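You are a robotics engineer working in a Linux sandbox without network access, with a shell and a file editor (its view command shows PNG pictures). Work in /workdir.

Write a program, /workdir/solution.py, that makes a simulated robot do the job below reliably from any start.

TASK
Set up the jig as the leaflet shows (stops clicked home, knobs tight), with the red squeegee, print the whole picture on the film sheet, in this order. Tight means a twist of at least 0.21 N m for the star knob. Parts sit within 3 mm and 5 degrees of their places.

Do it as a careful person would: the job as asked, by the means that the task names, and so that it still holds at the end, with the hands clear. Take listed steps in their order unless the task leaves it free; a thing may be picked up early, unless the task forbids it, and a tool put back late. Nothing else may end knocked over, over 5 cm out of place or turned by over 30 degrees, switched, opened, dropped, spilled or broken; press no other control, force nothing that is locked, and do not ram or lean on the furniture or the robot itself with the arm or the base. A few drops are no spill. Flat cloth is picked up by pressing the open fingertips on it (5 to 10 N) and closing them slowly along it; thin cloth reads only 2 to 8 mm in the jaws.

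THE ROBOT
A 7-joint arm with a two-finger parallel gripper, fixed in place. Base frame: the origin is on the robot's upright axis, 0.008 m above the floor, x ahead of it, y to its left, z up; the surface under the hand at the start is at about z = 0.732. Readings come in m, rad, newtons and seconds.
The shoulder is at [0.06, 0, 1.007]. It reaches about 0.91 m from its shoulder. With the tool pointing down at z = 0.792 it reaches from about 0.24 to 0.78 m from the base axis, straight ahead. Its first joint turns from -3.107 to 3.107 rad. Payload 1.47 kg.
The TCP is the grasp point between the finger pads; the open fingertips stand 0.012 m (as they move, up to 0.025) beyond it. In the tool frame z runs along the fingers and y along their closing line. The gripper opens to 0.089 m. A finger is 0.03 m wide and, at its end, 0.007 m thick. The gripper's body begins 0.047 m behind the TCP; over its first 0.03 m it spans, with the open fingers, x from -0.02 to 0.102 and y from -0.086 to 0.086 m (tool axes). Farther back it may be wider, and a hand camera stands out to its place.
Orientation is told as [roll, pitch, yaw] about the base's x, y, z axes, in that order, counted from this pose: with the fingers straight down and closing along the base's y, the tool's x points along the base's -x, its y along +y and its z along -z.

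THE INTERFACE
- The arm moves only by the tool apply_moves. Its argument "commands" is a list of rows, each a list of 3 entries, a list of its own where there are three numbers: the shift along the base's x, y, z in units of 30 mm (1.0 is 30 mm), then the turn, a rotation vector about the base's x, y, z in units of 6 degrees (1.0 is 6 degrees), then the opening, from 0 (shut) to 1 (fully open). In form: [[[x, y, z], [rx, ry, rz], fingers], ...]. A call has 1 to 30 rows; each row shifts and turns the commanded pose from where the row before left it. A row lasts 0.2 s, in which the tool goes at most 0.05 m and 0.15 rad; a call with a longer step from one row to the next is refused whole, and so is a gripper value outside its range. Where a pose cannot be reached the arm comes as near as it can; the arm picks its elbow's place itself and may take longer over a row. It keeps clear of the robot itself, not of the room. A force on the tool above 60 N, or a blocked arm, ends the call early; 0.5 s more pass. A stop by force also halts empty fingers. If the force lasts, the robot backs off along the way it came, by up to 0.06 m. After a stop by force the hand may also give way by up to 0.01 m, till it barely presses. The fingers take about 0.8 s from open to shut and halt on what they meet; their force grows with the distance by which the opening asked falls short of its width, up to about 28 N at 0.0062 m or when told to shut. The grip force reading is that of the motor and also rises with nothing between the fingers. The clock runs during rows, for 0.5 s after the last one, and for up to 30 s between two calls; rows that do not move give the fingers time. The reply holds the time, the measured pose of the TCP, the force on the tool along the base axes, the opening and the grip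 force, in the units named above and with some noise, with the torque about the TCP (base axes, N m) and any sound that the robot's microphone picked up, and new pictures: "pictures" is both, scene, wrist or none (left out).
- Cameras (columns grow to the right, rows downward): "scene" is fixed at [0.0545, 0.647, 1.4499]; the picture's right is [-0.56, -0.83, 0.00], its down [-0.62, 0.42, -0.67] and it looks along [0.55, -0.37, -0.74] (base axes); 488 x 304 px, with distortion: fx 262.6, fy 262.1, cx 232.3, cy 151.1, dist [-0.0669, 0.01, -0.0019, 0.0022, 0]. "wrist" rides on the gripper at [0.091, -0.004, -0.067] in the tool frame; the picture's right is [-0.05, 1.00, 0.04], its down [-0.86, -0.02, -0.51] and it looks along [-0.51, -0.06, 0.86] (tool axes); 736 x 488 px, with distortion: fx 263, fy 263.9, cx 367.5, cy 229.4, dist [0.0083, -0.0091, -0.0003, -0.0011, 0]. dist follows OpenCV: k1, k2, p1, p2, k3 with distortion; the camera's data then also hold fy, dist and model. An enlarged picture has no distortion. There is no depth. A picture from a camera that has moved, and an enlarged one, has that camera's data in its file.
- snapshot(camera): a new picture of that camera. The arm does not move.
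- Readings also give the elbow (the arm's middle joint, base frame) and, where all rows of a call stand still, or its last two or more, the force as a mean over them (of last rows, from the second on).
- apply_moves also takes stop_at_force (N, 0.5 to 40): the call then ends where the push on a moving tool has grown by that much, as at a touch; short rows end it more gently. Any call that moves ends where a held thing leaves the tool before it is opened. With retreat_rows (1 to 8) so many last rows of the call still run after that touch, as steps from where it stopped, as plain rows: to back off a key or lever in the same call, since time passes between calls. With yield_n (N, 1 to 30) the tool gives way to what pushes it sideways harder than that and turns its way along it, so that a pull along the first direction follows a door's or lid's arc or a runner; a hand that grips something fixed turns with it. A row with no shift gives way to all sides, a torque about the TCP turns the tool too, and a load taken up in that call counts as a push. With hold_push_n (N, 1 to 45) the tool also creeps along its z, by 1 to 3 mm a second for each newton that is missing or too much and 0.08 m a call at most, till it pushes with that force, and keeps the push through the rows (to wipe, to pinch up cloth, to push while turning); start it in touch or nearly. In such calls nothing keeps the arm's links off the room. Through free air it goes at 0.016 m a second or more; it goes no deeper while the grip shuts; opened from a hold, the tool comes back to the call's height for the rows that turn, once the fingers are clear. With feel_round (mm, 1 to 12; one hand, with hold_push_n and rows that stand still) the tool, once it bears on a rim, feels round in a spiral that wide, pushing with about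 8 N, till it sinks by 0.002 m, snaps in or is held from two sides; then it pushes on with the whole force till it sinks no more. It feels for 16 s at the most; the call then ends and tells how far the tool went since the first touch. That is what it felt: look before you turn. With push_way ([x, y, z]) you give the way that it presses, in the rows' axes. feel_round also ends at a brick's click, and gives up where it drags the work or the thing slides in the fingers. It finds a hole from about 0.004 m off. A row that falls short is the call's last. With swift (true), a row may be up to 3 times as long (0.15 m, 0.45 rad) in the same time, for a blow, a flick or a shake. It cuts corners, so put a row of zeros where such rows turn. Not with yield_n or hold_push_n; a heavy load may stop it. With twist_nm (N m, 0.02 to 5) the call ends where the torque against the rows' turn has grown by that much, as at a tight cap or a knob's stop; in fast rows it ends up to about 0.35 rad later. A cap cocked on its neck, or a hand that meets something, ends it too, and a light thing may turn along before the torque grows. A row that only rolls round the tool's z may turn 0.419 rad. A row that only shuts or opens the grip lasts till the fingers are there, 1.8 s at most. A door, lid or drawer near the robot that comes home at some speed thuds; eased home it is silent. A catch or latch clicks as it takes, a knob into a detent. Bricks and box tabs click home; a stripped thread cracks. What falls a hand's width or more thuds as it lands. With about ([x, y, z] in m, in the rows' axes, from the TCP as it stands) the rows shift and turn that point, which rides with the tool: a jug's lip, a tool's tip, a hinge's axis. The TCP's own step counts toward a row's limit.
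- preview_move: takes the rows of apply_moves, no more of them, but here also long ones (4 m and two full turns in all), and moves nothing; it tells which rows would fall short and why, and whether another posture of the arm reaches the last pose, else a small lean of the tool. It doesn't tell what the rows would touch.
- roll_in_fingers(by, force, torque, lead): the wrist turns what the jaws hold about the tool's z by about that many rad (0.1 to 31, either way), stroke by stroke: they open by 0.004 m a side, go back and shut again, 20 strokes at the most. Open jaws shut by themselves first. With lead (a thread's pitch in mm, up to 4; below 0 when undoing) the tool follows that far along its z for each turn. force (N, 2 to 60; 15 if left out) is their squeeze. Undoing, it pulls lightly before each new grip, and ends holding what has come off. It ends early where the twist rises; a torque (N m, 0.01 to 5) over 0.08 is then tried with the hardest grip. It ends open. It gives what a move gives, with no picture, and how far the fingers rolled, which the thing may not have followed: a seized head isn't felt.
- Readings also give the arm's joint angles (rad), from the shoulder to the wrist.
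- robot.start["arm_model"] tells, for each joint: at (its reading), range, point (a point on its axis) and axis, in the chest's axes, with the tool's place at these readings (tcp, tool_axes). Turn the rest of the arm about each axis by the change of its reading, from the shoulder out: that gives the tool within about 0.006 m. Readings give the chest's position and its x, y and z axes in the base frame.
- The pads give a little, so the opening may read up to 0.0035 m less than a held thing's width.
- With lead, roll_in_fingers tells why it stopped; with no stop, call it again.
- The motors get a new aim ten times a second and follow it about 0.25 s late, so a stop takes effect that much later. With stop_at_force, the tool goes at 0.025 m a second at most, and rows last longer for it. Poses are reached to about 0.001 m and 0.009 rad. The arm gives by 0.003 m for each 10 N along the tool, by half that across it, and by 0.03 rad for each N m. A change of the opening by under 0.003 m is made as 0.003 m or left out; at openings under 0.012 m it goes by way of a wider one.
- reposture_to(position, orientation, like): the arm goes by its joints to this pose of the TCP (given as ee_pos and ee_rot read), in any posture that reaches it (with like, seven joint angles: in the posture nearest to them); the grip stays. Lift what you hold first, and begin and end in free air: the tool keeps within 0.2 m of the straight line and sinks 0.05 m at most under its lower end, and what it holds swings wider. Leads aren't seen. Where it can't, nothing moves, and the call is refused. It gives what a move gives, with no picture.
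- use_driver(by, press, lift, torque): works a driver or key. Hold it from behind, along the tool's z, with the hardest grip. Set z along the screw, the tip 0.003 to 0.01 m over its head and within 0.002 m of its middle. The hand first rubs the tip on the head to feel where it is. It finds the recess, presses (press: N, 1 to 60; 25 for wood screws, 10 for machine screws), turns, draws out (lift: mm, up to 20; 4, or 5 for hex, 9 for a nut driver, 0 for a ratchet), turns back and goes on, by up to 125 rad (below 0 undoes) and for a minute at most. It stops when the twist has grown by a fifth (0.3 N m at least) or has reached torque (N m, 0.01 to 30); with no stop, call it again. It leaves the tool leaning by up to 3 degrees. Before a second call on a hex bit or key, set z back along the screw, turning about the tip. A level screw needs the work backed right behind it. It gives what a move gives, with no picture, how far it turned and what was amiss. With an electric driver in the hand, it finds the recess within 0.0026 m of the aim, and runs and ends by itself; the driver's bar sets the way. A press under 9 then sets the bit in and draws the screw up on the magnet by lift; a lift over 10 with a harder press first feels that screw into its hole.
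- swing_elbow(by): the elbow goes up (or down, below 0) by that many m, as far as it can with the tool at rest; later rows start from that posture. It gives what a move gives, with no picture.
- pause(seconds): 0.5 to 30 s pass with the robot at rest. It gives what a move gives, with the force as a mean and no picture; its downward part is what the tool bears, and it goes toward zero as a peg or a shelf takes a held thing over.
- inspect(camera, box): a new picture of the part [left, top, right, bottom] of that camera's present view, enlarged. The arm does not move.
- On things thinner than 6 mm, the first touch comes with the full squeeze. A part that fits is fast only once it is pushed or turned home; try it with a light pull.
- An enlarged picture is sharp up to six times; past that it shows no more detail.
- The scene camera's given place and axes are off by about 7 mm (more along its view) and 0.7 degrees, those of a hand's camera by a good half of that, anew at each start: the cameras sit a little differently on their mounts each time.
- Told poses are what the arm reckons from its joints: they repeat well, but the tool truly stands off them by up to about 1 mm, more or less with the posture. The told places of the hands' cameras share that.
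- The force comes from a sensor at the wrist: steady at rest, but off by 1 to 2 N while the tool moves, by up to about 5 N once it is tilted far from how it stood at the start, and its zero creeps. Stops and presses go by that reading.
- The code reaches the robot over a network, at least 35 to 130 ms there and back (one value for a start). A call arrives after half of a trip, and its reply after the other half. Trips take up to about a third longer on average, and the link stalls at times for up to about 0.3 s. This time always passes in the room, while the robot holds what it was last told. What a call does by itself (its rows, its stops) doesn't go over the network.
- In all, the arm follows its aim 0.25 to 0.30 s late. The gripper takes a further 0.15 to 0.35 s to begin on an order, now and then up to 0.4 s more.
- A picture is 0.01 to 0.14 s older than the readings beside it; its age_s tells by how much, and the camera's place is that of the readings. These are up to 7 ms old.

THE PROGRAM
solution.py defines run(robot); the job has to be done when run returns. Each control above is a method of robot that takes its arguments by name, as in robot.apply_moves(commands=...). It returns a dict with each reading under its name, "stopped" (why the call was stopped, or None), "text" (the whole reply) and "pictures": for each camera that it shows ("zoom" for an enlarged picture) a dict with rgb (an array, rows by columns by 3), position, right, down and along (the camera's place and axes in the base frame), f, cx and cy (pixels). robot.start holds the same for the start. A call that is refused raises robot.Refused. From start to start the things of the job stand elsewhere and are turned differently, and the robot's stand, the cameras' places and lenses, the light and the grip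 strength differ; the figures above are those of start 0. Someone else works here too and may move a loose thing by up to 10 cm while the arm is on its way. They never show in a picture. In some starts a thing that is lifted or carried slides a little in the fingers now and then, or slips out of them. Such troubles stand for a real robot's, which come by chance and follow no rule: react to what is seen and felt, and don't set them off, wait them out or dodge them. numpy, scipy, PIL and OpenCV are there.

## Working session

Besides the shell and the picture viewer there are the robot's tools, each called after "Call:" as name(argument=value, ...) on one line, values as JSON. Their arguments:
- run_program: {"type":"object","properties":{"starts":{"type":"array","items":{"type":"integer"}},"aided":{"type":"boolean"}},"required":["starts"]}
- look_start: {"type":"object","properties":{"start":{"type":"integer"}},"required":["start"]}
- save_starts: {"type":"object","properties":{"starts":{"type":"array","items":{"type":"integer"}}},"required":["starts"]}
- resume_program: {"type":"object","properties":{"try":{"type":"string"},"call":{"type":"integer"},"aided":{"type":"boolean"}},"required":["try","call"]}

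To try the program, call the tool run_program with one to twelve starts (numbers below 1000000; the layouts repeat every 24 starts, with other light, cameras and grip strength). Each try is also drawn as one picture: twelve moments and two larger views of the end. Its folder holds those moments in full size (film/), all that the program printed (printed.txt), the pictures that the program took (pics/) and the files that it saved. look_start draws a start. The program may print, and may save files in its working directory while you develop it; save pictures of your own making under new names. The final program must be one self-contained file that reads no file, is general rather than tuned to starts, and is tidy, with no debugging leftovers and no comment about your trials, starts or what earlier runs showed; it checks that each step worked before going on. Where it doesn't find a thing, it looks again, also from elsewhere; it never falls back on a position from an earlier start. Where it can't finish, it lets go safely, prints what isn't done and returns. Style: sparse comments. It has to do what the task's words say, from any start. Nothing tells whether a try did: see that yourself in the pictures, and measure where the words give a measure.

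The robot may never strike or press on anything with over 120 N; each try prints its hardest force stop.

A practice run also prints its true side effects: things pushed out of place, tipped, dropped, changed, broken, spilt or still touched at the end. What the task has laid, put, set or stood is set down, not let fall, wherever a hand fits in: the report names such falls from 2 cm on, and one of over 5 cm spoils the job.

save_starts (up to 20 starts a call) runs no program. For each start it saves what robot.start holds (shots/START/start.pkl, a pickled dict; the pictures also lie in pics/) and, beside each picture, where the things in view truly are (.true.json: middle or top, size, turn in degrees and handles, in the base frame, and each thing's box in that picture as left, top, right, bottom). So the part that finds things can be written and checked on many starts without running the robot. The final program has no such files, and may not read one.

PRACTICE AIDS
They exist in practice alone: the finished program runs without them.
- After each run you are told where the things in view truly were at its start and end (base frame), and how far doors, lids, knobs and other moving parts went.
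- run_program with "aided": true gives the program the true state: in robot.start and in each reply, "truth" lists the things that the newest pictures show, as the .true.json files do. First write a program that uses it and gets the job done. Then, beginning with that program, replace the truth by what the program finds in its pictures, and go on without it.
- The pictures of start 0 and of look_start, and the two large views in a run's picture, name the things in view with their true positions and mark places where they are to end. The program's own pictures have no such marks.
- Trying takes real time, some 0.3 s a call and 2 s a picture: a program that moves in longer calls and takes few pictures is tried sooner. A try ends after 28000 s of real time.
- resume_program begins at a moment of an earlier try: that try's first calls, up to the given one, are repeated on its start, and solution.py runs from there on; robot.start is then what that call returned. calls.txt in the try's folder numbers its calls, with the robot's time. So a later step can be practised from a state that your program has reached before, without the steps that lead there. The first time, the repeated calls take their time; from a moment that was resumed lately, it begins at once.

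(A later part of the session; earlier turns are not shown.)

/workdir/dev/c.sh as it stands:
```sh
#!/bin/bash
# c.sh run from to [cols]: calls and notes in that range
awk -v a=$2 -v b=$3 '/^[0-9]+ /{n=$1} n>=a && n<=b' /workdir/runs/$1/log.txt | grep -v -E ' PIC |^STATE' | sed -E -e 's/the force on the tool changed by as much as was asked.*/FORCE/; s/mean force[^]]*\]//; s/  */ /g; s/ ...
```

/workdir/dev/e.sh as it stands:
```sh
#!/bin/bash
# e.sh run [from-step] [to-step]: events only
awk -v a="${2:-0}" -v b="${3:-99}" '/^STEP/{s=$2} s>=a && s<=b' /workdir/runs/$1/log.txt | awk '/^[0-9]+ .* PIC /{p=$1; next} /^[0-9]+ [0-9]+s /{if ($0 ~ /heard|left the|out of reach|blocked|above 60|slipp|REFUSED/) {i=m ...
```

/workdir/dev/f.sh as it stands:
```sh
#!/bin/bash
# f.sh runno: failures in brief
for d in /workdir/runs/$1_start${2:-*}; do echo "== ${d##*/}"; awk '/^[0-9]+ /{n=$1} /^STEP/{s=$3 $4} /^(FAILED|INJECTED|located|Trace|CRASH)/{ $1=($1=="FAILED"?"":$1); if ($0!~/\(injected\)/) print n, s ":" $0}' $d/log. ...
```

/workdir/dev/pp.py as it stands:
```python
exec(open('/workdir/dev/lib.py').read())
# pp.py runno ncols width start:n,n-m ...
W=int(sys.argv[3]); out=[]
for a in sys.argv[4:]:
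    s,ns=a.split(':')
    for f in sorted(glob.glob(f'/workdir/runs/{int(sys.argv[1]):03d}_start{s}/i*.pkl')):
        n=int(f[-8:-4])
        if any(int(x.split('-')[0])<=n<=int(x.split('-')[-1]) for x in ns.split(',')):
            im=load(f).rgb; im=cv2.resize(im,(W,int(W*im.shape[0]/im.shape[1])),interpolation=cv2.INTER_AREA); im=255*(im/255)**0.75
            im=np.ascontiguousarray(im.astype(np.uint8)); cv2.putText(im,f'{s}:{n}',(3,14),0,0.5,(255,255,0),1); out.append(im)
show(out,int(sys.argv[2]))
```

Call:
run_program(starts=[5,10,11,12,13,18], aided=true)

```text
start 5: the program ran to its end; ended at 1199 s after 527 calls; force stops 0; side effects: none; picture: runs/038_start5/film.png
truly, at the start (base frame, m): teal printing screen middle [0.013, 0.747, 0.744], turned -132.0 degrees; brass spacer middle [0.467, 0.151, 0.745], turned -30.0 degrees; brass spacer middle [0.608, 0.007, 0.745], turned -100.0 degrees; brass spacer middle [0.546, 0.431, 0.745], turned 141.0 degrees; brass spacer middle [0.401, 0.213, 0.745], turned -116.0 degrees; clamp bar middle [0.565, 0.182, 0.736], turned -45.0 degrees; clamp bar middle [0.659, 0.163, 0.736], turned -51.0 degrees; register stop middle [0.44, 0.299, 0.74], turned 124.0 degrees; register stop middle [0.355, 0.209, 0.74], turned 160.0 degrees; register stop middle [0.662, 0.397, 0.74], turned 58.0 degrees; star knob middle [0.355, 0.168, 0.745], turned -136.0 degrees; star knob middle [0.469, 0.264, 0.745], turned -88.0 degrees; star knob middle [0.407, 0.273, 0.745], turned 37.0 degrees; star knob middle [0.523, 0.316, 0.745], turned -132.0 degrees; red squeegee middle [0.63, 0.351, 0.789], turned -39.0 degrees; film sheet middle [0.301, 0.423, 0.75], its own corners [[0.166, 0.392, 0.75],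 [0.297, 0.284, 0.75], [0.437, 0.454, 0.75], [0.305, 0.562, 0.75]], 100% lying open
truly, at the end (base frame, m): teal printing screen middle [0.013, 0.747, 0.744], turned -132.0 degrees; brass spacer middle [0.467, 0.151, 0.745], turned -30.0 degrees; brass spacer middle [0.608, 0.007, 0.745], turned -100.0 degrees; brass spacer middle [0.546, 0.431, 0.745], turned 141.0 degrees; brass spacer middle [0.401, 0.213, 0.745], turned -116.0 degrees; clamp bar middle [0.565, 0.182, 0.736], turned -45.0 degrees; clamp bar middle [0.659, 0.163, 0.736], turned -51.0 degrees; register stop middle [0.45, 0.51, 0.76], turned 113.0 degrees; register stop middle [0.697, 0.032, 0.74], turned 172.0 degrees; register stop middle [0.357, 0.586, 0.76], turned -9.0 degrees; star knob middle [0.355, 0.165, 0.745], turned -125.0 degrees; star knob middle [0.469, 0.264, 0.745], turned -88.0 degrees; star knob middle [0.407, 0.273, 0.745], turned 37.0 degrees; star knob middle [0.523, 0.316, 0.745], turned -132.0 degrees; red squeegee middle [0.63, 0.351, 0.789], turned -39.0 degrees; film sheet middle [0.301, 0.423, 0.75], its own corners [[0.166, 0.392, 0.75], [0.297, 0.284, 0.75], [0.437, 0.454, 0.75], [0.305, 0.562, 0.75]], 100% lying open
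Not done (the stop did not go on): stop 3, screen, spacer 1, spacer 2, spacer 3, spacer 4, bar 1, bar 2, screen at its stops, knob 1, knob 2, knob 3, knob 4, print

start 10: the program ran to its end; ended at 1568 s after 541 calls; force stops 0; side effects: none; picture: runs/038_start10/film.png
truly, at the start (base frame, m): teal printing screen middle [0.176, 0.786, 0.752], turned -94.0 degrees; brass spacer middle [0.56, -0.04, 0.753], turned 33.0 degrees; brass spacer middle [0.402, 0.156, 0.753], turned 39.0 degrees; brass spacer middle [0.763, 0.23, 0.753], turned -173.0 degrees; brass spacer middle [0.683, 0.308, 0.753], turned 11.0 degrees; clamp bar middle [0.518, 0.102, 0.744], turned -62.0 degrees; clamp bar middle [0.668, -0.018, 0.744], turned 162.0 degrees; register stop middle [0.509, 0.271, 0.748], turned -32.0 degrees; register stop middle [0.645, 0.19, 0.748], turned -31.0 degrees; star knob middle [0.484, -0.011, 0.753], turned -75.0 degrees; star knob middle [0.47, 0.168, 0.753], turned 25.0 degrees; star knob middle [0.455, 0.241, 0.753], turned 2.0 degrees; star knob middle [0.572, 0.448, 0.753], turned 173.0 degrees; red squeegee middle [0.636, 0.273, 0.797], turned -51.0 degrees; film sheet middle [0.33, 0.412, 0.758], its own corners [[0.191, 0.41, 0.758], [0.297, 0.277, 0.758], [0.469, 0.415, 0.758], [0.363, 0.547, 0.758]], 100% lying open
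truly, at the end (base frame, m): teal printing screen middle [0.336, 0.418, 0.772], turned -51.0 degrees; clamp bar middle [0.257, 0.517, 0.789], turned -52.0 degrees; clamp bar middle [0.416, 0.318, 0.789], turned 129.0 degrees; register stop middle [0.493, 0.466, 0.769], turned 159.0 degrees; register stop middle [0.418, 0.56, 0.769], turned -172.0 degrees; star knob middle [0.349, 0.265, 0.807], turned -24.0 degrees; star knob middle [0.482, 0.371, 0.807], turned 26.0 degrees; star knob middle [0.323, 0.57, 0.807], turned 10.0 degrees; star knob middle [0.19, 0.464, 0.807], turned 6.0 degrees; red squeegee middle [0.636, 0.274, 0.797], turned -51.0 degrees; film sheet middle [0.33, 0.412, 0.758], its own corners [[0.191, 0.41, 0.758], [0.297, 0.277, 0.758], [0.469, 0.415, 0.758], [0.363, 0.547, 0.758]], 100% lying open; leaflet middle [0.654, 0.601, 0.878], turned -58.0 degrees
The jig is set up and the picture is printed.

start 11: the program ran to its end; ended at 1497 s after 516 calls; force stops 0; side effects: none; picture: runs/038_start11/film.png
truly, at the start (base frame, m): teal printing screen middle [0.11, 0.667, 0.749], turned -19.0 degrees; brass spacer middle [0.534, 0.305, 0.75], turned 65.0 degrees; brass spacer middle [0.468, 0.176, 0.75], turned -88.0 degrees; brass spacer middle [0.453, 0.228, 0.75], turned 90.0 degrees; brass spacer middle [0.427, 0.044, 0.75], turned -89.0 degrees; clamp bar middle [0.57, 0.074, 0.741], turned -32.0 degrees; clamp bar middle [0.622, 0.02, 0.741], turned -40.0 degrees; register stop middle [0.495, 0.455, 0.745], turned -59.0 degrees; register stop middle [0.34, 0.131, 0.745], turned -114.0 degrees; star knob middle [0.492, 0.107, 0.75], turned 4.0 degrees; star knob middle [0.395, 0.11, 0.75], turned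 22.0 degrees; star knob middle [0.626, 0.37, 0.75], turned -4.0 degrees; star knob middle [0.492, 0.508, 0.75], turned 145.0 degrees; red squeegee middle [0.625, 0.281, 0.794], turned -44.0 degrees; film sheet middle [0.303, 0.379, 0.755], its own corners [[0.165, 0.358, 0.755], [0.288, 0.24, 0.755], [0.44, 0.399, 0.755], [0.318, 0.517, 0.755]], 100% lying open
truly, at the end (base frame, m): teal printing screen middle [0.308, 0.385, 0.769], turned -44.0 degrees; clamp bar middle [0.216, 0.473, 0.786], turned -44.0 degrees; clamp bar middle [0.4, 0.297, 0.786], turned -44.0 degrees; register stop middle [0.458, 0.454, 0.765], turned -14.0 degrees; star knob middle [0.459, 0.358, 0.804], turned 42.0 degrees; star knob middle [0.276, 0.534, 0.804], turned 46.0 degrees; star knob middle [0.341, 0.235, 0.804], turned -17.0 degrees; star knob middle [0.158, 0.411, 0.804], turned 129.0 degrees; red squeegee middle [0.625, 0.282, 0.794], turned -44.0 degrees; film sheet middle [0.303, 0.379, 0.755], its own corners [[0.165, 0.358, 0.755], [0.288, 0.24, 0.755], [0.44, 0.399, 0.755], [0.318, 0.517, 0.755]], 100% lying open
The jig is set up and the picture is printed.

start 12: the program ran to its end; ended at 1812 s after 666 calls; force stops 0; side effects: none; picture: runs/038_start12/film.png
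truly, at the start (base frame, m): teal printing screen middle [0.399, 0.47, 0.758], turned -85.0 degrees; brass spacer middle [0.417, -0.184, 0.759], turned 38.0 degrees; brass spacer middle [0.547, -0.053, 0.759], turned 115.0 degrees; brass spacer middle [0.649, -0.067, 0.759], turned -138.0 degrees; brass spacer middle [0.467, -0.15, 0.759], turned 77.0 degrees; clamp bar middle [0.448, -0.271, 0.75], turned -93.0 degrees; clamp bar middle [0.47, -0.408, 0.75], turned 107.0 degrees; register stop middle [0.279, 0.17, 0.753], turned 132.0 degrees; register stop middle [0.332, -0.209, 0.753], turned -35.0 degrees; register stop middle [0.529, -0.193, 0.753], turned 118.0 degrees; star knob middle [0.386, -0.138, 0.758], turned 90.0 degrees; star knob middle [0.342, -0.081, 0.758], turned -15.0 degrees; star knob middle [0.736, -0.054, 0.758], turned 171.0 degrees; star knob middle [0.457, -0.109, 0.758], turned 144.0 degrees; red squeegee middle [0.618, -0.162, 0.802], turned -86.0 degrees; film sheet middle [0.444, 0.127, 0.764], its own corners [[0.328, 0.204, 0.764], [0.34, 0.034, 0.764], [0.56, 0.05, 0.764], [0.548, 0.219, 0.764]], 100% lying open
truly, at the end (base frame, m): teal printing screen middle [0.452, 0.127, 0.778], turned -86.0 degrees; clamp bar middle [0.444, 0.255, 0.795], turned -86.0 degrees; clamp bar middle [0.462, 0.001, 0.795], turned 94.0 degrees; register stop middle [0.609, 0.078, 0.774], turned -88.0 degrees; register stop middle [0.601, 0.198, 0.774], turned 133.0 degrees; star knob middle [0.376, -0.005, 0.812], turned 123.0 degrees; star knob middle [0.546, 0.007, 0.812], turned -61.0 degrees; star knob middle [0.358, 0.248, 0.812], turned -150.0 degrees; star knob middle [0.528, 0.26, 0.812], turned 152.0 degrees; red squeegee middle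 [0.618, -0.162, 0.802], turned -86.0 degrees; film sheet middle [0.443, 0.127, 0.764], its own corners [[0.328, 0.203, 0.764], [0.34, 0.034, 0.764], [0.559, 0.05, 0.764], [0.547, 0.219, 0.764]], 100% lying open; leaflet middle [0.792, 0.244, 0.884], turned -80.0 degrees
The jig is set up and the picture is printed.

start 13: the program ran to its end; ended at 1525 s after 504 calls; force stops 0; side effects: none; picture: runs/038_start13/film.png
truly, at the start (base frame, m): teal printing screen middle [0.466, 0.387, 0.747], turned -160.0 degrees; brass spacer middle [0.654, -0.232, 0.748], turned 169.0 degrees; brass spacer middle [0.502, -0.442, 0.748], turned 21.0 degrees; brass spacer middle [0.468, -0.317, 0.748], turned 33.0 degrees; clamp bar middle [0.363, -0.374, 0.739], turned -89.0 degrees; clamp bar middle [0.355, -0.517, 0.739], turned 64.0 degrees; register stop middle [0.316, -0.286, 0.742], turned 31.0 degrees; register stop middle [0.293, -0.209, 0.742], turned -175.0 degrees; register stop middle [0.248, -0.319, 0.742], turned 57.0 degrees; star knob middle [0.449, -0.198, 0.747], turned 103.0 degrees; star knob middle [0.359, -0.236, 0.747], turned -70.0 degrees; star knob middle [0.463, -0.27, 0.747], turned 174.0 degrees; star knob middle [0.635, -0.095, 0.747], turned -85.0 degrees; red squeegee middle [0.55, -0.292, 0.791], turned -94.0 degrees; film sheet middle [0.42, 0.019, 0.753], its own corners [[0.317, 0.112, 0.752], [0.304, -0.058, 0.753], [0.523, -0.075, 0.752], [0.537, 0.095, 0.753]], 100% lying open
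truly, at the end (base frame, m): teal printing screen middle [0.429, 0.018, 0.767], turned -94.0 degrees; clamp bar middle [0.438, 0.145, 0.784], turned -94.0 degrees; clamp bar middle [0.419, -0.108, 0.784], turned 86.0 degrees; register stop middle [0.586, 0.066, 0.763], turned -31.0 degrees; register stop middle [0.577, -0.054, 0.763], turned 27.0 degrees; star knob middle [0.523, 0.138, 0.801], turned 83.0 degrees; star knob middle [0.503, -0.115, 0.801], turned -66.0 degrees; star knob middle [0.334, -0.102, 0.801], turned -153.0 degrees; star knob middle [0.354, 0.151, 0.801], turned -35.0 degrees; red squeegee middle [0.549, -0.293, 0.791], turned -94.0 degrees; film sheet middle [0.42, 0.019, 0.753], its own corners [[0.317, 0.112, 0.752], [0.304, -0.058, 0.753], [0.523, -0.075, 0.752], [0.537, 0.095, 0.753]], 100% lying open; leaflet middle [0.837, -0.053, 0.873], turned -90.0 degrees
The jig is set up and the picture is printed.

start 18: the program ran to its end; ended at 1611 s after 546 calls; force stops 0; side effects: none; picture: runs/038_start18/film.png
truly, at the start (base frame, m): teal printing screen middle [0.064, 0.729, 0.743], turned 153.0 degrees; brass spacer middle [0.538, 0.314, 0.744], turned -43.0 degrees; brass spacer middle [0.45, 0.253, 0.744], turned 91.0 degrees; brass spacer middle [0.64, 0.247, 0.744], turned 8.0 degrees; brass spacer middle [0.337, 0.202, 0.744], turned 81.0 degrees; clamp bar middle [0.517, 0.176, 0.735], turned -44.0 degrees; clamp bar middle [0.58, 0.096, 0.735], turned -52.0 degrees; register stop middle [0.596, 0.417, 0.739], turned 111.0 degrees; register stop middle [0.208, 0.222, 0.739], turned 154.0 degrees; register stop middle [0.449, 0.541, 0.739], turned 96.0 degrees; star knob middle [0.71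, 0.11, 0.744], turned 139.0 degrees; star knob middle [0.696, 0.043, 0.744], turned 149.0 degrees; star knob middle [0.711, 0.234, 0.744], turned 175.0 degrees; star knob middle [0.502, 0.254, 0.744], turned -97.0 degrees; red squeegee middle [0.602, 0.339, 0.788], turned -41.0 degrees; film sheet middle [0.275, 0.418, 0.749], its own corners [[0.139, 0.39, 0.749], [0.268, 0.279, 0.749], [0.411, 0.446, 0.749], [0.282, 0.557, 0.749]], 100% lying open
truly, at the end (base frame, m): teal printing screen middle [0.281, 0.424, 0.763], turned -41.0 degrees; clamp bar middle [0.184, 0.508, 0.78], turned -41.0 degrees; clamp bar middle [0.377, 0.341, 0.78], turned -41.0 degrees; register stop middle [0.335, 0.579, 0.759], turned 14.0 degrees; register stop middle [0.426, 0.501, 0.759], turned 17.0 degrees; star knob middle [0.432, 0.406, 0.798], turned 166.0 degrees; star knob middle [0.321, 0.277, 0.798], turned 165.0 degrees; star knob middle [0.129, 0.442, 0.798], turned -102.0 degrees; star knob middle [0.239, 0.571, 0.798], turned -69.0 degrees; red squeegee middle [0.603, 0.339, 0.788], turned -41.0 degrees; film sheet middle [0.275, 0.418, 0.749], its own corners [[0.139, 0.39, 0.749], [0.268, 0.279, 0.749], [0.411, 0.446, 0.749], [0.282, 0.557, 0.749]], 100% lying open; leaflet middle [0.6, 0.626, 0.869], turned -42.0 degrees
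The jig is set up and the picture is printed.
```

```bash
cd /workdir; dev/f.sh 038; dev/e.sh 038_start5 3 3 130 | head -30; cat dev/post.py | head -30
```

```text
== 038_start10

== 038_start11

== 038_start12
65 stop1: SLIP | 163 stop2: SLIP | 356 spacer4: the spacer is not where it was | 629 print: the squeegee did not go on
== 038_start13

== 038_start18

== 038_start5
171 stop3: the fingers missed the stop | 215 stop3: the stop did not go on (+8)
 STEP 3 stop 3
161 fit stop 0.96 z 0.0 [0.5 -0.4 0. ] T jig [0.6 1.6 0.3] tilt 90
164 fit stop 0.97 0.79 [0.8 0.7 0. ] 0.01 T jig [-0.5 1.8 0.3] tilt 90
hole 0.7736 TRUE-way -1.00
168 fit stop 0.95 0.2 [-0.5 1.3 0. ] 0.03 T jig [-0.1 0.4 0.3] tilt 90
168 FAILED fit_stop the fingers missed the stop
sits stop 0.0 0.0166 T jig [146.3 -77.5 -0.2] tilt 0
184 fit stop 0.97 z 0.0 [0.6 -0.3 0. ] T jig [0.4 0.7 0.3] tilt 90
200 fit stop 0.95 z 0.0 [-0.1 -0.3 0. ] T jig [1.2 -0.2 0.3] tilt 90
206 fit stop 0.85 1.0 [0.7 -1. 0. ] 0.01 T jig [1.5 1. 0.3] tilt 90
slip_on 0.0073
slip_on 0.0072
206 FAILED fit_stop the stop did not go on
sits stop 0.0 0.0166 T jig [146.3 -77.5 -0.2] tilt 0
237 fit stop 0.96 z 0.0 [-0.2 -0.4 0. ] T jig [1.4 0.3 0.3] tilt 89
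243 fit stop 0.84 1.0 [0.7 -0.9 0. ] 0.0 T jig [1.7 1.4 0.3] tilt 89
slip_on 0.0079
slip_on 0.0068
243 FAILED fit_stop the stop did not go on
sits stop 0.0 0.0166 T jig [146.4 -77.5 -0.2] tilt 0
274 fit stop 0.96 z 0.0 [-0.1 -0.4 0. ] T jig [1.8 0.1 0.3] tilt 88
280 fit stop 0.78 1.0 [0.5 -0.8 0. ] 0.01 T jig [2.1 1. 0.3] tilt 88
slip_on 0.0083
slip_on 0.0024
caught 2.8 3.9
280 FAILED fit_stop the stop did not go on
sits stop 0.0 0.0166 T jig [146.3 -77.5 -0.2] tilt 0
314 fit stop 0.96 z 0.0 [-0.2 -0.3 0. ] T jig [1.2 -0.7 0.3] tilt 89
320 fit stop 0.84 1.0 [1. -1.2 0. ] 0.0 T jig [1.5 0.8 0.3] tilt 89
slip_on 0.0080
__name__='x'; exec(open('dev/slides.py').read())
def posture(run,a=0,b=9999,quiet=False):
    st=pickle.load(open(f'runs/{run}/s1.state','rb')); K=Kinematics(st['start']); J=Pose(*st['jig']); out=[]
    for c in calls(run):
        if c['n']<14 or not a<=c['n']<=b or 'travel' not in c['who']: continue
        q=vec(*re.search(r' q \[(.*?)\]',c['line'])[1].split()); tool=Pose(J(c['p']),Rotation.from_euler('xyz',c['r']).as_matrix()@TOOL_DOWN); n=K.solve(tool,-1)
        _,P,A=K.forward(q); w=K.wrist(P,A); ax=unit(w-K.shoulder); e=P[3]-K.shoulder; e=unit(e-ax*(e@ax)); up=unit(UP-ax*ax[2]); sw=np.arctan2(np.cross(up,e)@ax,up@e)
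        if not quiet: print(c['n'],c['who'][-28:],'wristr %.2f'%K.radius(w),q,'nom',n if n is None else n.round(1),'swivel %.2f'%sw)
        out.append((sw,q[2],q[4]))
    return np.array(out)
if len(sys.argv)==4: posture(sys.argv[1],int(sys.argv[2]),int(sys.argv[3]))
else:
    for r in sorted(glob.glob(f'runs/{sys.argv[1]}_*')): o=posture(r[5:],quiet=True); print(r,np.percentile(abs(o),[50,90,100],0).T.round(1).tolist())
```

```bash
cd /workdir && grep -h -B1 "^hole" runs/03[5678]_*/log.txt | grep -A1 "^fit stop" | grep "^hole" | awk '{printf "%.2f%s\n", $2, ($4<0?"!":"")}' | sort -n | uniq -c | awk '{printf "%s(%s) ",$2,$1}'; echo; dev/c.sh 038_start5 166 173 200; dev/e.sh 038_start12 16 16 140;  python3 dev/pp.py 038 3 520 5:164,168,172
```

```text
0.29(3) 0.32(3) 0.34(1) 0.35!(1) 0.36(2) 0.36!(2) 0.37(2) 0.38(1) 0.38!(1) 0.39(3) 0.39!(2) 0.41(1) 0.42(2) 0.43(2) 0.44(1) 0.45(2) 0.47(1) 0.48(2) 0.49(1) 0.50(3) 0.51(1) 0.51!(1) 0.52(1) 0.55!(1) 0.57(1) 0.60(1) 0.77!(1) 0.99(2) 1.00(7) 1.00!(1) 1.01(12) 1.02(8) 1.02!(2) 1.03(6) 1.03!(1) 1.04(6) 1.05(5) 1.06(2) 1.97(1) 
166 340s mount/put_round/make_room/take/travel/jaws n1 p [-148.4 -192.8 53.8] F [-0. 0.5 0.4] w31.5 g0.1 
167 341s mount/put_round/make_room/take/travel/climb n2 p [-148.4 -192.8 53.8] F [-0.2 0.7 0.4] w31.5 g0.0 
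fit stop 0.95 0.2 [-0.5 1.3 0.] 0.03 T jig [-0.1 0.4 0.3] tilt 90
169 344s mount/put_round/make_room/take n9 stop_at=6 p [-148.3 -192.4 15.2] F [-0.2 0.4 0.3] w31.5 g0.1
170 345s mount/put_round/make_room/take/jaws n1 p [-148.7 -193. 15.7] F [-1.5 -1.3 2.5] w0.0 g19.5 
171 346s mount/put_round/make_room/take/jaws n1 p [-148.1 -192.7 15.4] F [-0.1 0.2 0.1] w30.8 g0.1 
FAILED fit_stop the fingers missed the stop
 STEP 16 print
594 fit squeegee 0.99 1.0 [-0.1 0.1 0. ] 0.0 T jig [0.2 -0.5 -0.1] tilt 90
bare 0.7433
601 fit squeegee 0.98 1.0 [0.4 0.2 0. ] 0.0 T jig [-0.2 -0.7 -0.1] tilt 90
605 fit squeegee 0.97 1.0 [-0.5 -0. 0. ] 0.0 T jig [0.3 -0.7 -0.1] tilt 90
611 fit squeegee 0.88 0.87 [-0.2 0.1 0.2] 0.0 T tool [0.2 -0.1 0.4] tilt 90
slid 0.0003 T tool [0.1 0. 0.1] tilt 90
stroke 13.3999 14.2 None
618 fit squeegee 0.88 0.87 [-0.1 0.4 0.6] 0.0 T tool [0.6 -1. 0.3] tilt 90
slid 0.0009 T tool [0.3 -1. -0.4] tilt 90
stroke 12.5 12.8 None
626 fit squeegee 0.89 0.88 [0.2 -0.5 1. ] 0.01 T tool [0.3 -0.6 0. ] tilt 90
slid 0.0018 T tool [0.8 -0.7 -1. ] tilt 90
slip_on 0.0043
slip_on 0.0035
626 FAILED print_picture the squeegee did not go on
637 fit squeegee 0.9 0.87 [-0.3 3.4 -5.1] 0.08 T tool [0.1 -0.8 0.4] tilt 90
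slid 0.0123 T tool [-3.3 -0.8 5.5] tilt 90
641 fit squeegee 0.91 0.88 [-0.2 0.2 0. ] 0.0 T tool [0.1 -1.2 0.4] tilt 90
slid 0.0004 T tool [-0.2 -1. 0.4] tilt 90
649 fit squeegee 0.98 1.0 [0.5 -0.2 0. ] 0.0 T jig [0.4 0.5 -0.1] tilt 90
653 fit squeegee 0.99 1.0 [-0.2 0.2 0. ] 0.0 T jig [0.6 0.2 -0.1] tilt 90
659 fit squeegee 0.9 0.88 [0.2 0.3 0.3] 0.0 T tool [0.4 0.3 -0.1] tilt 90
slid 0.0007 T tool [0.1 0.1 -0.4] tilt 90
slip_on -4.6629e-15
bare 0.3811
>> The jig is set up and the picture is printed.
```

View /workdir/v/a.png

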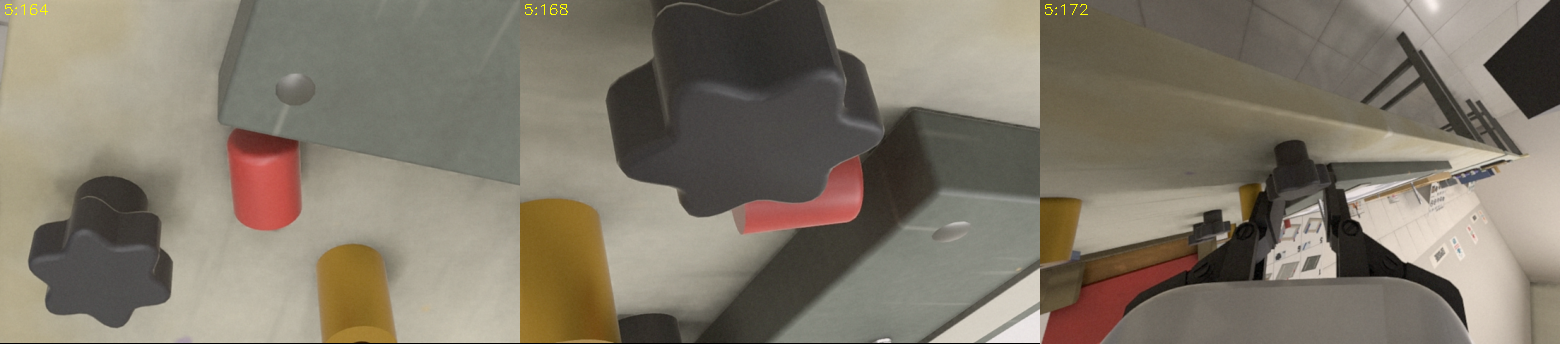

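```bash
cd /workdir && cp -r src src_038 && wc -l src/* && cat src/m_job.py
```

```text
   165 src/a_core.py
    91 src/b_arm.py
   152 src/c_view.py
    96 src/d_jig.py
   127 src/e_shapes.py
   193 src/f_see.py
   245 src/g_bench.py
    54 src/h_hand.py
    94 src/i_grip.py
    24 src/k_eye.py
   345 src/m_job.py
   210 src/n_handle.py
   228 src/p_job.py
  2024 total
class Mover:
    """Moving over the table without touching anything."""

    def __init__(self, robot):
        self.robot = robot
        self.arm = Arm(robot)
        self.kin = self.arm.kin
        self.eye = Eye(self.arm)
        self.hand = Hand(self.eye.bracket)
        self.jig = self.bench = None
        self.table = 0.75
        self.held = self.hold = self.origin = None

    def outline(self, width, held=None, hold=None):
        """The points of the hand, and of what it holds, in the tool frame."""
        points = self.hand.points(width)
        if held is None:
            return points
        extra = hold(held.points())
        return np.r_[points, np.c_[extra, np.zeros(len(extra))]]

    def room(self, tool, points, skip=(), floor=0.0):
        """The gap that these points of the hand leave to the things. They may come close to a floor so high above the table."""
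        placed = tool(points[:, :3])
        above = np.min(placed[:, 2] - points[:, 3]) - self.table - floor
        if self.bench is None:
            return above - 0.12
        return self.bench.gap(placed, points[:, 3], (self.held, *skip), min(0.03, 10 * above))

    def reach(self, tool, margin=0.09):
        """The joint angles for the pose if the arm gets there with its forearm clear, else None."""
        q = None if self.kin.overreach(tool, 0.008) else self.kin.solve(tool, margin)
        if q is None or self.bench is None:
            return q
        _, points, axes = self.kin.forward(q)
        wrist = self.kin.wrist(points, axes)
        forearm = np.linspace(wrist, wrist + axes[4] * ((points[3] - wrist) @ axes[4]), 12)
        skip = [self.held, *self.bench.all("column")]
        clear = wrist[2] > self.table + 0.08 and self.bench.gap(forearm, np.full(12, 0.075), skip) > 0
        return q if clear else None

    def way(self, goal, opening):
        """Straight up, across by the joints at the lowest height that is clear, and straight down."""
        arm, kin = self.arm, self.kin
        points = self.outline(arm.width, self.held, self.hold)
        posture = kin.solve(goal, 0.0)
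        for top in min(arm.aim.p[2], goal.p[2]) + np.arange(0, 0.42, 0.015) if posture is not None else ():
            a, b = (kin.drawn_in(pose.raised(max(0.0, top - pose.p[2]))) for pose in (arm.aim, goal))
            first, last = kin.solve(a, 0.0, arm.joints), kin.solve(b, 0.08, posture)
            if last is None or self.room(b, self.hand.points(opening), floor=0.03) < 0.008:
                continue
            first = arm.joints if first is None else first
            path = np.linspace(first, last, int(np.abs(last - first) @ vec(45, 40, 30, 30, 15, 15, 8)) + 2)
            if all(self.room(kin.forward(q)[0], points, floor=0.038) > 0.014 for q in path):
                return top, last
        raise Failed("no clear way")

    def climb(self, a, b):
        """Goes up or down from a to b, nearer to the shoulder where the arm is too short."""
        path = [self.arm.aim]
        for pose in self.arm.line(a, b, 0.025 if self.held else 0.035):
            path += self.arm.line(path[-1], self.kin.drawn_in(pose))
        return self.arm.follow(path[1:], 1)

    def travel(self, goal, opening=None):
        """Goes to the pose; the fingers take the opening before the hand comes down."""
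        arm = self.arm
        top, joints = self.way(goal, arm.width if opening is None else opening)
        stopped = self.climb(arm.aim, arm.aim.raised(top - arm.aim.p[2])) if top > arm.aim.p[2] else None
        if not stopped or stopped == OUT_OF_REACH:
            stopped = arm.glide(joints)
        if not stopped and opening not in (None, arm.opening):
            arm.jaws(opening)
        stopped = stopped or self.climb(Pose([*goal.p[:2], arm.aim.p[2]], arm.aim.R), goal)
        if stopped or norm(arm.pose.p - goal.p) > 0.015:
            raise Failed(f"the arm did not arrive ({stopped})")
        if arm.catch_up():
            arm.move(goal, rest=1)

    def nearest(self, tools, points, room, skip=()):
        """Of these poses, one that has room and is reached with little turning of the wrist; the earlier the better."""
        costs = []
        for k, tool in enumerate(tools):
            q = self.reach(tool) if self.room(tool, points, skip) > room else None
            if q is not None:
                costs.append((abs(q[6] - self.arm.joints[6]) + 6 * k / len(tools), k))
        if not costs:
            raise Failed("the hand has no room there")
        return tools[min(costs)[1]]

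    def poke(self, point, onward=0.0):
        """Brings the shut fingertips over the point, with room to shift onward. Returns the tool's pose that has them on it."""
        tools, points = [], self.hand.points(0.0)
        for lean, k in itertools.product((0, 0.15, -0.15, 0.3, -0.3), range(8)):
            R = tool_axes(self.jig.yaw + k * np.pi / 4, lean)
            tools.append(Pose(point + 0.008 * UP - R @ vec(-0.013 * np.sign(lean), 0, tip_reach(0)), R))
        if np.any(onward):
            tools = [tool for tool in tools if self.room(tool.shifted(onward), points) > 0.003]
        tool = self.nearest(tools, points, 0.003)
        self.travel(tool.raised(0.01), 0.0)
        return tool.raised(-0.008)

    def press(self, tool, force, step=0.002):
        """Presses down toward the pose. Returns how far above it the tool was stopped."""
        self.arm.move(tool.raised(-0.006 - 0.0005 * force), step, stop_at_force=force)
        return self.arm.height_over(tool)


class Looker(Mover):
    """Finding the things."""

    searches = 0

    def look(self):
        view = self.eye.look()
        return self.bench.balance(view) if self.bench else view

    def zoom(self, point, radius):
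        return self.bench.balance(self.eye.zoom(point, radius))

    def hover(self, place):
        """Puts the camera there, looking down."""
        bearing = self.kin.bearing(place)
        for lean, roll in itertools.product((0.45, 0.2, 0.0, 0.7, -0.2), (0, 1.2, -1.2, 2.4, -2.4)):
            tool = self.eye.tool_for(place, tool_axes(bearing + np.pi + roll, lean))
            if self.room(tool, self.hand.points(OPEN), floor=0.04) > 0.015 and self.reach(tool, 0.2) is not None:
                return self.travel(tool, OPEN)
        raise Failed("no pose to look from")

    def look_down(self, place):
        self.hover(place)
        return self.look()

    def views_from(self, places):
        for place in places:
            try:
                yield self.look_down(place)
            except Failed:
                continue

    def find_jig(self):
        z = 0.758
        hints = [spot_jig(view, z) for view in (View(self.robot.start["pictures"]["scene"]), self.eye.lens)]
        spots = [pose.p for _, pose in sorted(hints, key=lambda hint: -hint[0])]
        spots += [self.kin.shoulder + 0.45 * level(bearing) for bearing in (0.3, -0.4, 1.0, -1.1)]
        for view in self.views_from(vec(spot[0], spot[1], z + 0.36) for spot in spots):
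            guess = spot_jig(view, z)[1]
            fits = [fit_jig([view], guess * flip, (8, 4, 2)) for flip in (Pose(), Pose([-0.016, 0, 0], rz(np.pi)))]
            jig, _, share = max(fits, key=lambda fit: fit[2])
            if share > 0.85:
                views = [view, *self.views_round(jig)]
                if self.calibrate(views, jig):
                    return views
        raise Failed("the jig is not to be seen")

    def views_round(self, jig):
        self.table = jig.p[2] - PLATE_HEIGHT
        yaw = self.kin.bearing(jig.p) + np.pi
        for roll, x, y, h, lean in ((-1.4, 0.02, 0.05, 0.16, 0), (-2.5, 0.06, -0.03, 0.16, 0), (-0.1, 0.03, 0, 0.18, -0.2),
                                    (1.4, 0.02, -0.05, 0.16, 0), (2.5, 0.05, 0.03, 0.16, 0)):
            tool = Pose(jig([x, y, h]), tool_axes(yaw + roll, lean))
            if self.kin.solve(tool) is not None:
                self.travel(tool)
                yield self.look()

    def calibrate(self, views, jig, felt=False):
        """Pictures from all round fix both the jig's pose and the camera's true place. Returns whether they agree."""
        jig, calibration, share = fit_jig(views, jig, (14, 6, 3, 2), felt)
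        log('jig', share, jig.p, jig.yaw, calibration.mount.p, turn_of(calibration.mount.R), calibration.offsets, jig_truth(jig))
        if share > 0.85:
            self.jig, self.eye.calibration, self.table = jig, calibration, jig.p[2] - PLATE_HEIGHT
            leaflets = self.bench.all("leaflet") if self.bench else []
            self.bench = Bench(jig, self.kin.shoulder)
            self.bench.things += leaflets
        return share > 0.85

    def find_leaflet(self):
        for roll, y in ((2.75, 0.03), (2.5, -0.03), (-2.6, 0)):
            place = self.jig([0.04, y, 0.28])
            tool = Pose(place, tool_axes(self.kin.bearing(place) + np.pi + roll, -0.5))
            if not self.bench.all("leaflet") and self.reach(tool) is not None:
                self.travel(tool)
                self.bench.find_leaflet(self.look())
        if not self.bench.all("leaflet"):
            raise Failed("the leaflet is not to be seen")

    def survey(self):
        views = self.find_jig()
        self.find_leaflet()
        height = self.press(self.poke(self.jig([0.13, 0, 0])), 3)
        log('plate', height, self.arm.force)
        if abs(height) > 0.006 or not self.calibrate(views, self.jig.raised(height), True):
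            raise Failed("the jig is not where it was seen")
        places = ((0.05, 0.37), (0.25, -0.12), (0.22, -0.40), (-0.06, -0.45), (-0.14, -0.18))
        views = [*self.views_from(self.jig([x, y, 0.31]) for x, y in places), self.bench.balance(views[0])]
        squeegee = self.bench.find_squeegee(views)
        if squeegee:
            views += self.views_from([squeegee.pose.p + 0.28 * UP])
            self.bench.find_squeegee(views[-1:])
        for view in views:
            self.bench.update(view)
        for kind, count in {"squeegee": 1, **PARTS}.items():
            if len(self.bench.all(kind)) < count and not self.search(kind, count) and kind not in ROUND:
                raise Failed(f"no {kind} is to be seen")

    def search(self, kind, count=1):
        """Looks over the table bit by bit, beginning under the hand. Returns whether so many loose ones are found."""
        height, hunches = 0.24 if kind in ROUND else 0.3, []
        here = vec(*self.arm.pose.p[:2], self.jig.p[2] + height)
        self.searches += 1
        offset = 0.04 * level(2.4 * self.searches) * (self.searches > 1)
        places = [self.jig([x, y, height]) + offset for x in (-0.13, 0.06, 0.25) for y in np.arange(-0.58, 0.6, 0.185)]
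        for view in self.views_from(sorted(places + [here], key=lambda p: norm(p - here))):
            if kind not in ROUND:
                self.locate(kind, view)
            hunches += [t for t in self.bench.update(view) if t.kind == kind and kind in ROUND]
            if len(self.bench.loose(kind)) >= count:
                return True
        return self.follow_up(hunches)

    def follow_up(self, hunches):
        """Looks closely at what might be a part, the likeliest first. Returns whether one of them is."""
        tried = self.bench.all(*ROUND)
        for thing in sorted(hunches, key=lambda t: -t.quality)[:15]:
            if all(norm(t.pose.p - thing.pose.p) > 0.015 for t in tried):
                tried.append(thing)
                thing.fallen = True
                try:
                    self.hover(thing.pose.p + 0.21 * UP)
                    self.refit(thing)
                except Failed:
                    thing.quality = 0.0
        best = max((t for t in tried if t in hunches), key=lambda t: t.quality, default=None)
        if best and best.quality:
            self.bench.things.append(best)
        return best in self.bench.things

    def locate(self, kind, first):
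        """Measures from several sides how a large thing lies, if the view shows one that is not yet known."""
        patch = self.bench.stray_patch(self.bench.stray_shot(first, kind))
        if not patch:
            return
        asides = [0] + [0.12 * level(self.kin.bearing(patch[0]) + k * np.pi / 2) for k in range(4)]
        views = self.views_from(patch[0] + 0.28 * UP + aside for aside in asides)
        shots = [self.bench.stray_shot(view, kind) for view in [*views, first]]
        view, (middle, yaw) = shots[0].view, self.bench.stray_patch(shots[0]) or patch
        middles = [view.on_level(view.project(middle), self.table + height) for height in (0.01, 0.04, 0.07)]
        thing = max((fit for middle in middles for fit in fit_fallen(shots, middle, yaw)), key=lambda fit: fit.quality)
        shots = [shot.only(self.bench.unhidden(shot.view, thing)) for shot in shots]
        thing.quality = fit_outline(shots, thing, (0.003, 0.002, 0.001), least=0.5, **ANYHOW)
        log('located', kind, round(thing.quality, 2), len(shots), (self.jig.local(thing.pose.p) * 1000).round(), thing.pose.R[2].round(2), off_truth(self, thing))
        if thing.quality > 0.5:
            thing.fallen = True
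            self.bench.things.append(thing)

    def fit(self, thing, farthest=0.005, **freedom):
        """A copy of the thing, fitted to a new picture; the share of it in view; and that picture."""
        view = self.zoom(thing.pose.p, 0.035) if thing.kind in ROUND else self.look()
        shot, fits = Shot(view, thing.kind, self.bench.unhidden(view, thing)), []
        reaches = [0.005, 0.002, 0.001]
        while reaches[0] <= farthest and not any(fit.quality > 0.85 for fit in fits):
            fits.append(Thing(thing.kind, thing.pose))
            fits[-1].quality = fit_outline([shot], fits[-1], reaches, **freedom)
            reaches.insert(0, 2 * reaches[0])
        new = max(fits, key=lambda fit: fit.quality)
        if thing.kind != "screen":
            new.quality = min(new.quality, shot.cover(new)[1])
        log('fit', thing.kind, round(new.quality, 2), round(shot.cover(thing)[0], 2), ((new.pose.p - thing.pose.p) * 1000).round(1), round(norm(turn_of(new.pose.R @ thing.pose.R.T)), 2), off_truth(self, new))
        return new, shot.cover(thing)[0], view

    def refit(self, thing):
        if thing.kind in ROUND:
            view = self.zoom(thing.pose.p, 0.035)
            shot = Shot(view, thing.kind, self.bench.unhidden(view, thing))
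            new = fit_round(shot, view.project(thing.pose.p), self.bench.ground(thing.pose.p))
            log('fit', thing.kind, round(new.quality, 2), 'z', new.pose.R[2, 2].round(1), ((new.pose.p - thing.pose.p) * 1000).round(1), off_truth(self, new))
        else:
            new, _, view = self.fit(thing)
        if new.quality < (0.42 if thing.fallen else 0.55):
            thing.quality = 0.0
            raise Failed(f"the {thing.kind} is not where it was")
        self.bench.shift(thing, new)
        return view

    def recheck(self, thing):
        """Sees that the thing has not been moved, as far as it shows from here. Returns its fit and the picture."""
        new, shown, view = self.fit(thing)
        aside = norm(np.cross(new.pose.p - thing.pose.p, unit(thing.pose.p - view.pose.p)))
        if shown > 0.4 and (new.quality < 0.45 or aside > (0.003 if thing.kind in ROUND else 0.005)):
            thing.quality = 0.0
            raise Failed(f"the {thing.kind} is not where it was")
        return new, view

    def vantage(self, thing, wanted=lambda way: True):
        """A pose from which the camera has a free, slanting view of the thing."""
        tools = []
        for slope, k in itertools.product((0.85, 1.05, 0.65, 1.3), range(16)):
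            way = np.cos(slope) * level(k * np.pi / 8) + np.sin(slope) * UP
            ray = thing.pose.p + np.arange(0.02, 0.2, 0.004)[:, None] * way
            if wanted(way) and self.bench.gap(ray, np.full(len(ray), 0.008), [thing]) > 0:
                tools.append(self.eye.tool_for(thing.pose.p + 0.22 * way, tool_axes(heading(-way), slope - 0.95)))
        return self.nearest(tools, self.hand.points(OPEN), 0.015)

    def find_hole(self, thing, view):
        """Tells a part's ends apart: the hole shows as a dark spot amid one of them."""
        seen = thing
        if thing.lying:
            try:
                tool = self.vantage(thing, lambda way: abs(way @ thing.pose.R[:, 2]) > 0.47)
            except Failed:
                return
            self.travel(tool, OPEN)
            seen, view = self.recheck(thing)
        end = np.sign(seen.pose.local(view.pose.p)[2])
        xs = np.arange(-28, 29) * 0.25 * MM
        face = view.plan(seen.pose * Pose([0, 0, ROUND[thing.kind][1] / 2 * end]), xs, xs)[0].mean(2)
        face, r = cv2.GaussianBlur(face, (0, 0), 1.5), np.hypot(xs[:, None], xs)
        share = np.percentile(face[r < 0.0025], 15) / np.percentile(face[(r > 0.0045) & (r < 0.006)], 25)
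        if (share < 0.86) == (end > 0):
            thing.pose = thing.pose * Pose(R=TOOL_DOWN)
        thing.way_known = True
        log('hole', share, way_truth(thing))

    def find(self, kind):
        """A loose thing of this kind, as it is seen now from above."""
        for _ in range(5):
            if not self.bench.loose(kind) and not self.search(kind):
                break
            thing = min(self.bench.loose(kind), key=lambda t: t.failures + max(0, 0.8 - t.quality) + norm(t.pose.p - self.arm.pose.p))
            place = thing.pose.p + (0.21 if kind in ROUND else 0.28) * UP + 0.04 * bool(thing.failures) * level(2 * thing.failures)
            thing.quality = min(thing.quality, 0.8)
            self.bench.update(self.look_down(place))
            if thing in self.bench.things:
                try:
                    view = self.refit(thing)
                    if not thing.way_known and (kind == "stop" or kind == "knob" and not thing.lying):
                        self.find_hole(thing, view)
                    if kind == "screen" and not thing.way_known:
                        raise Failed("the ink's end is not to be told")
                    return thing
                except Failed:
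                    thing.failures += 1
                    if thing.failures > 1:
                        self.bench.forget(thing)
        raise Failed(f"no {kind} is clearly seen")
```

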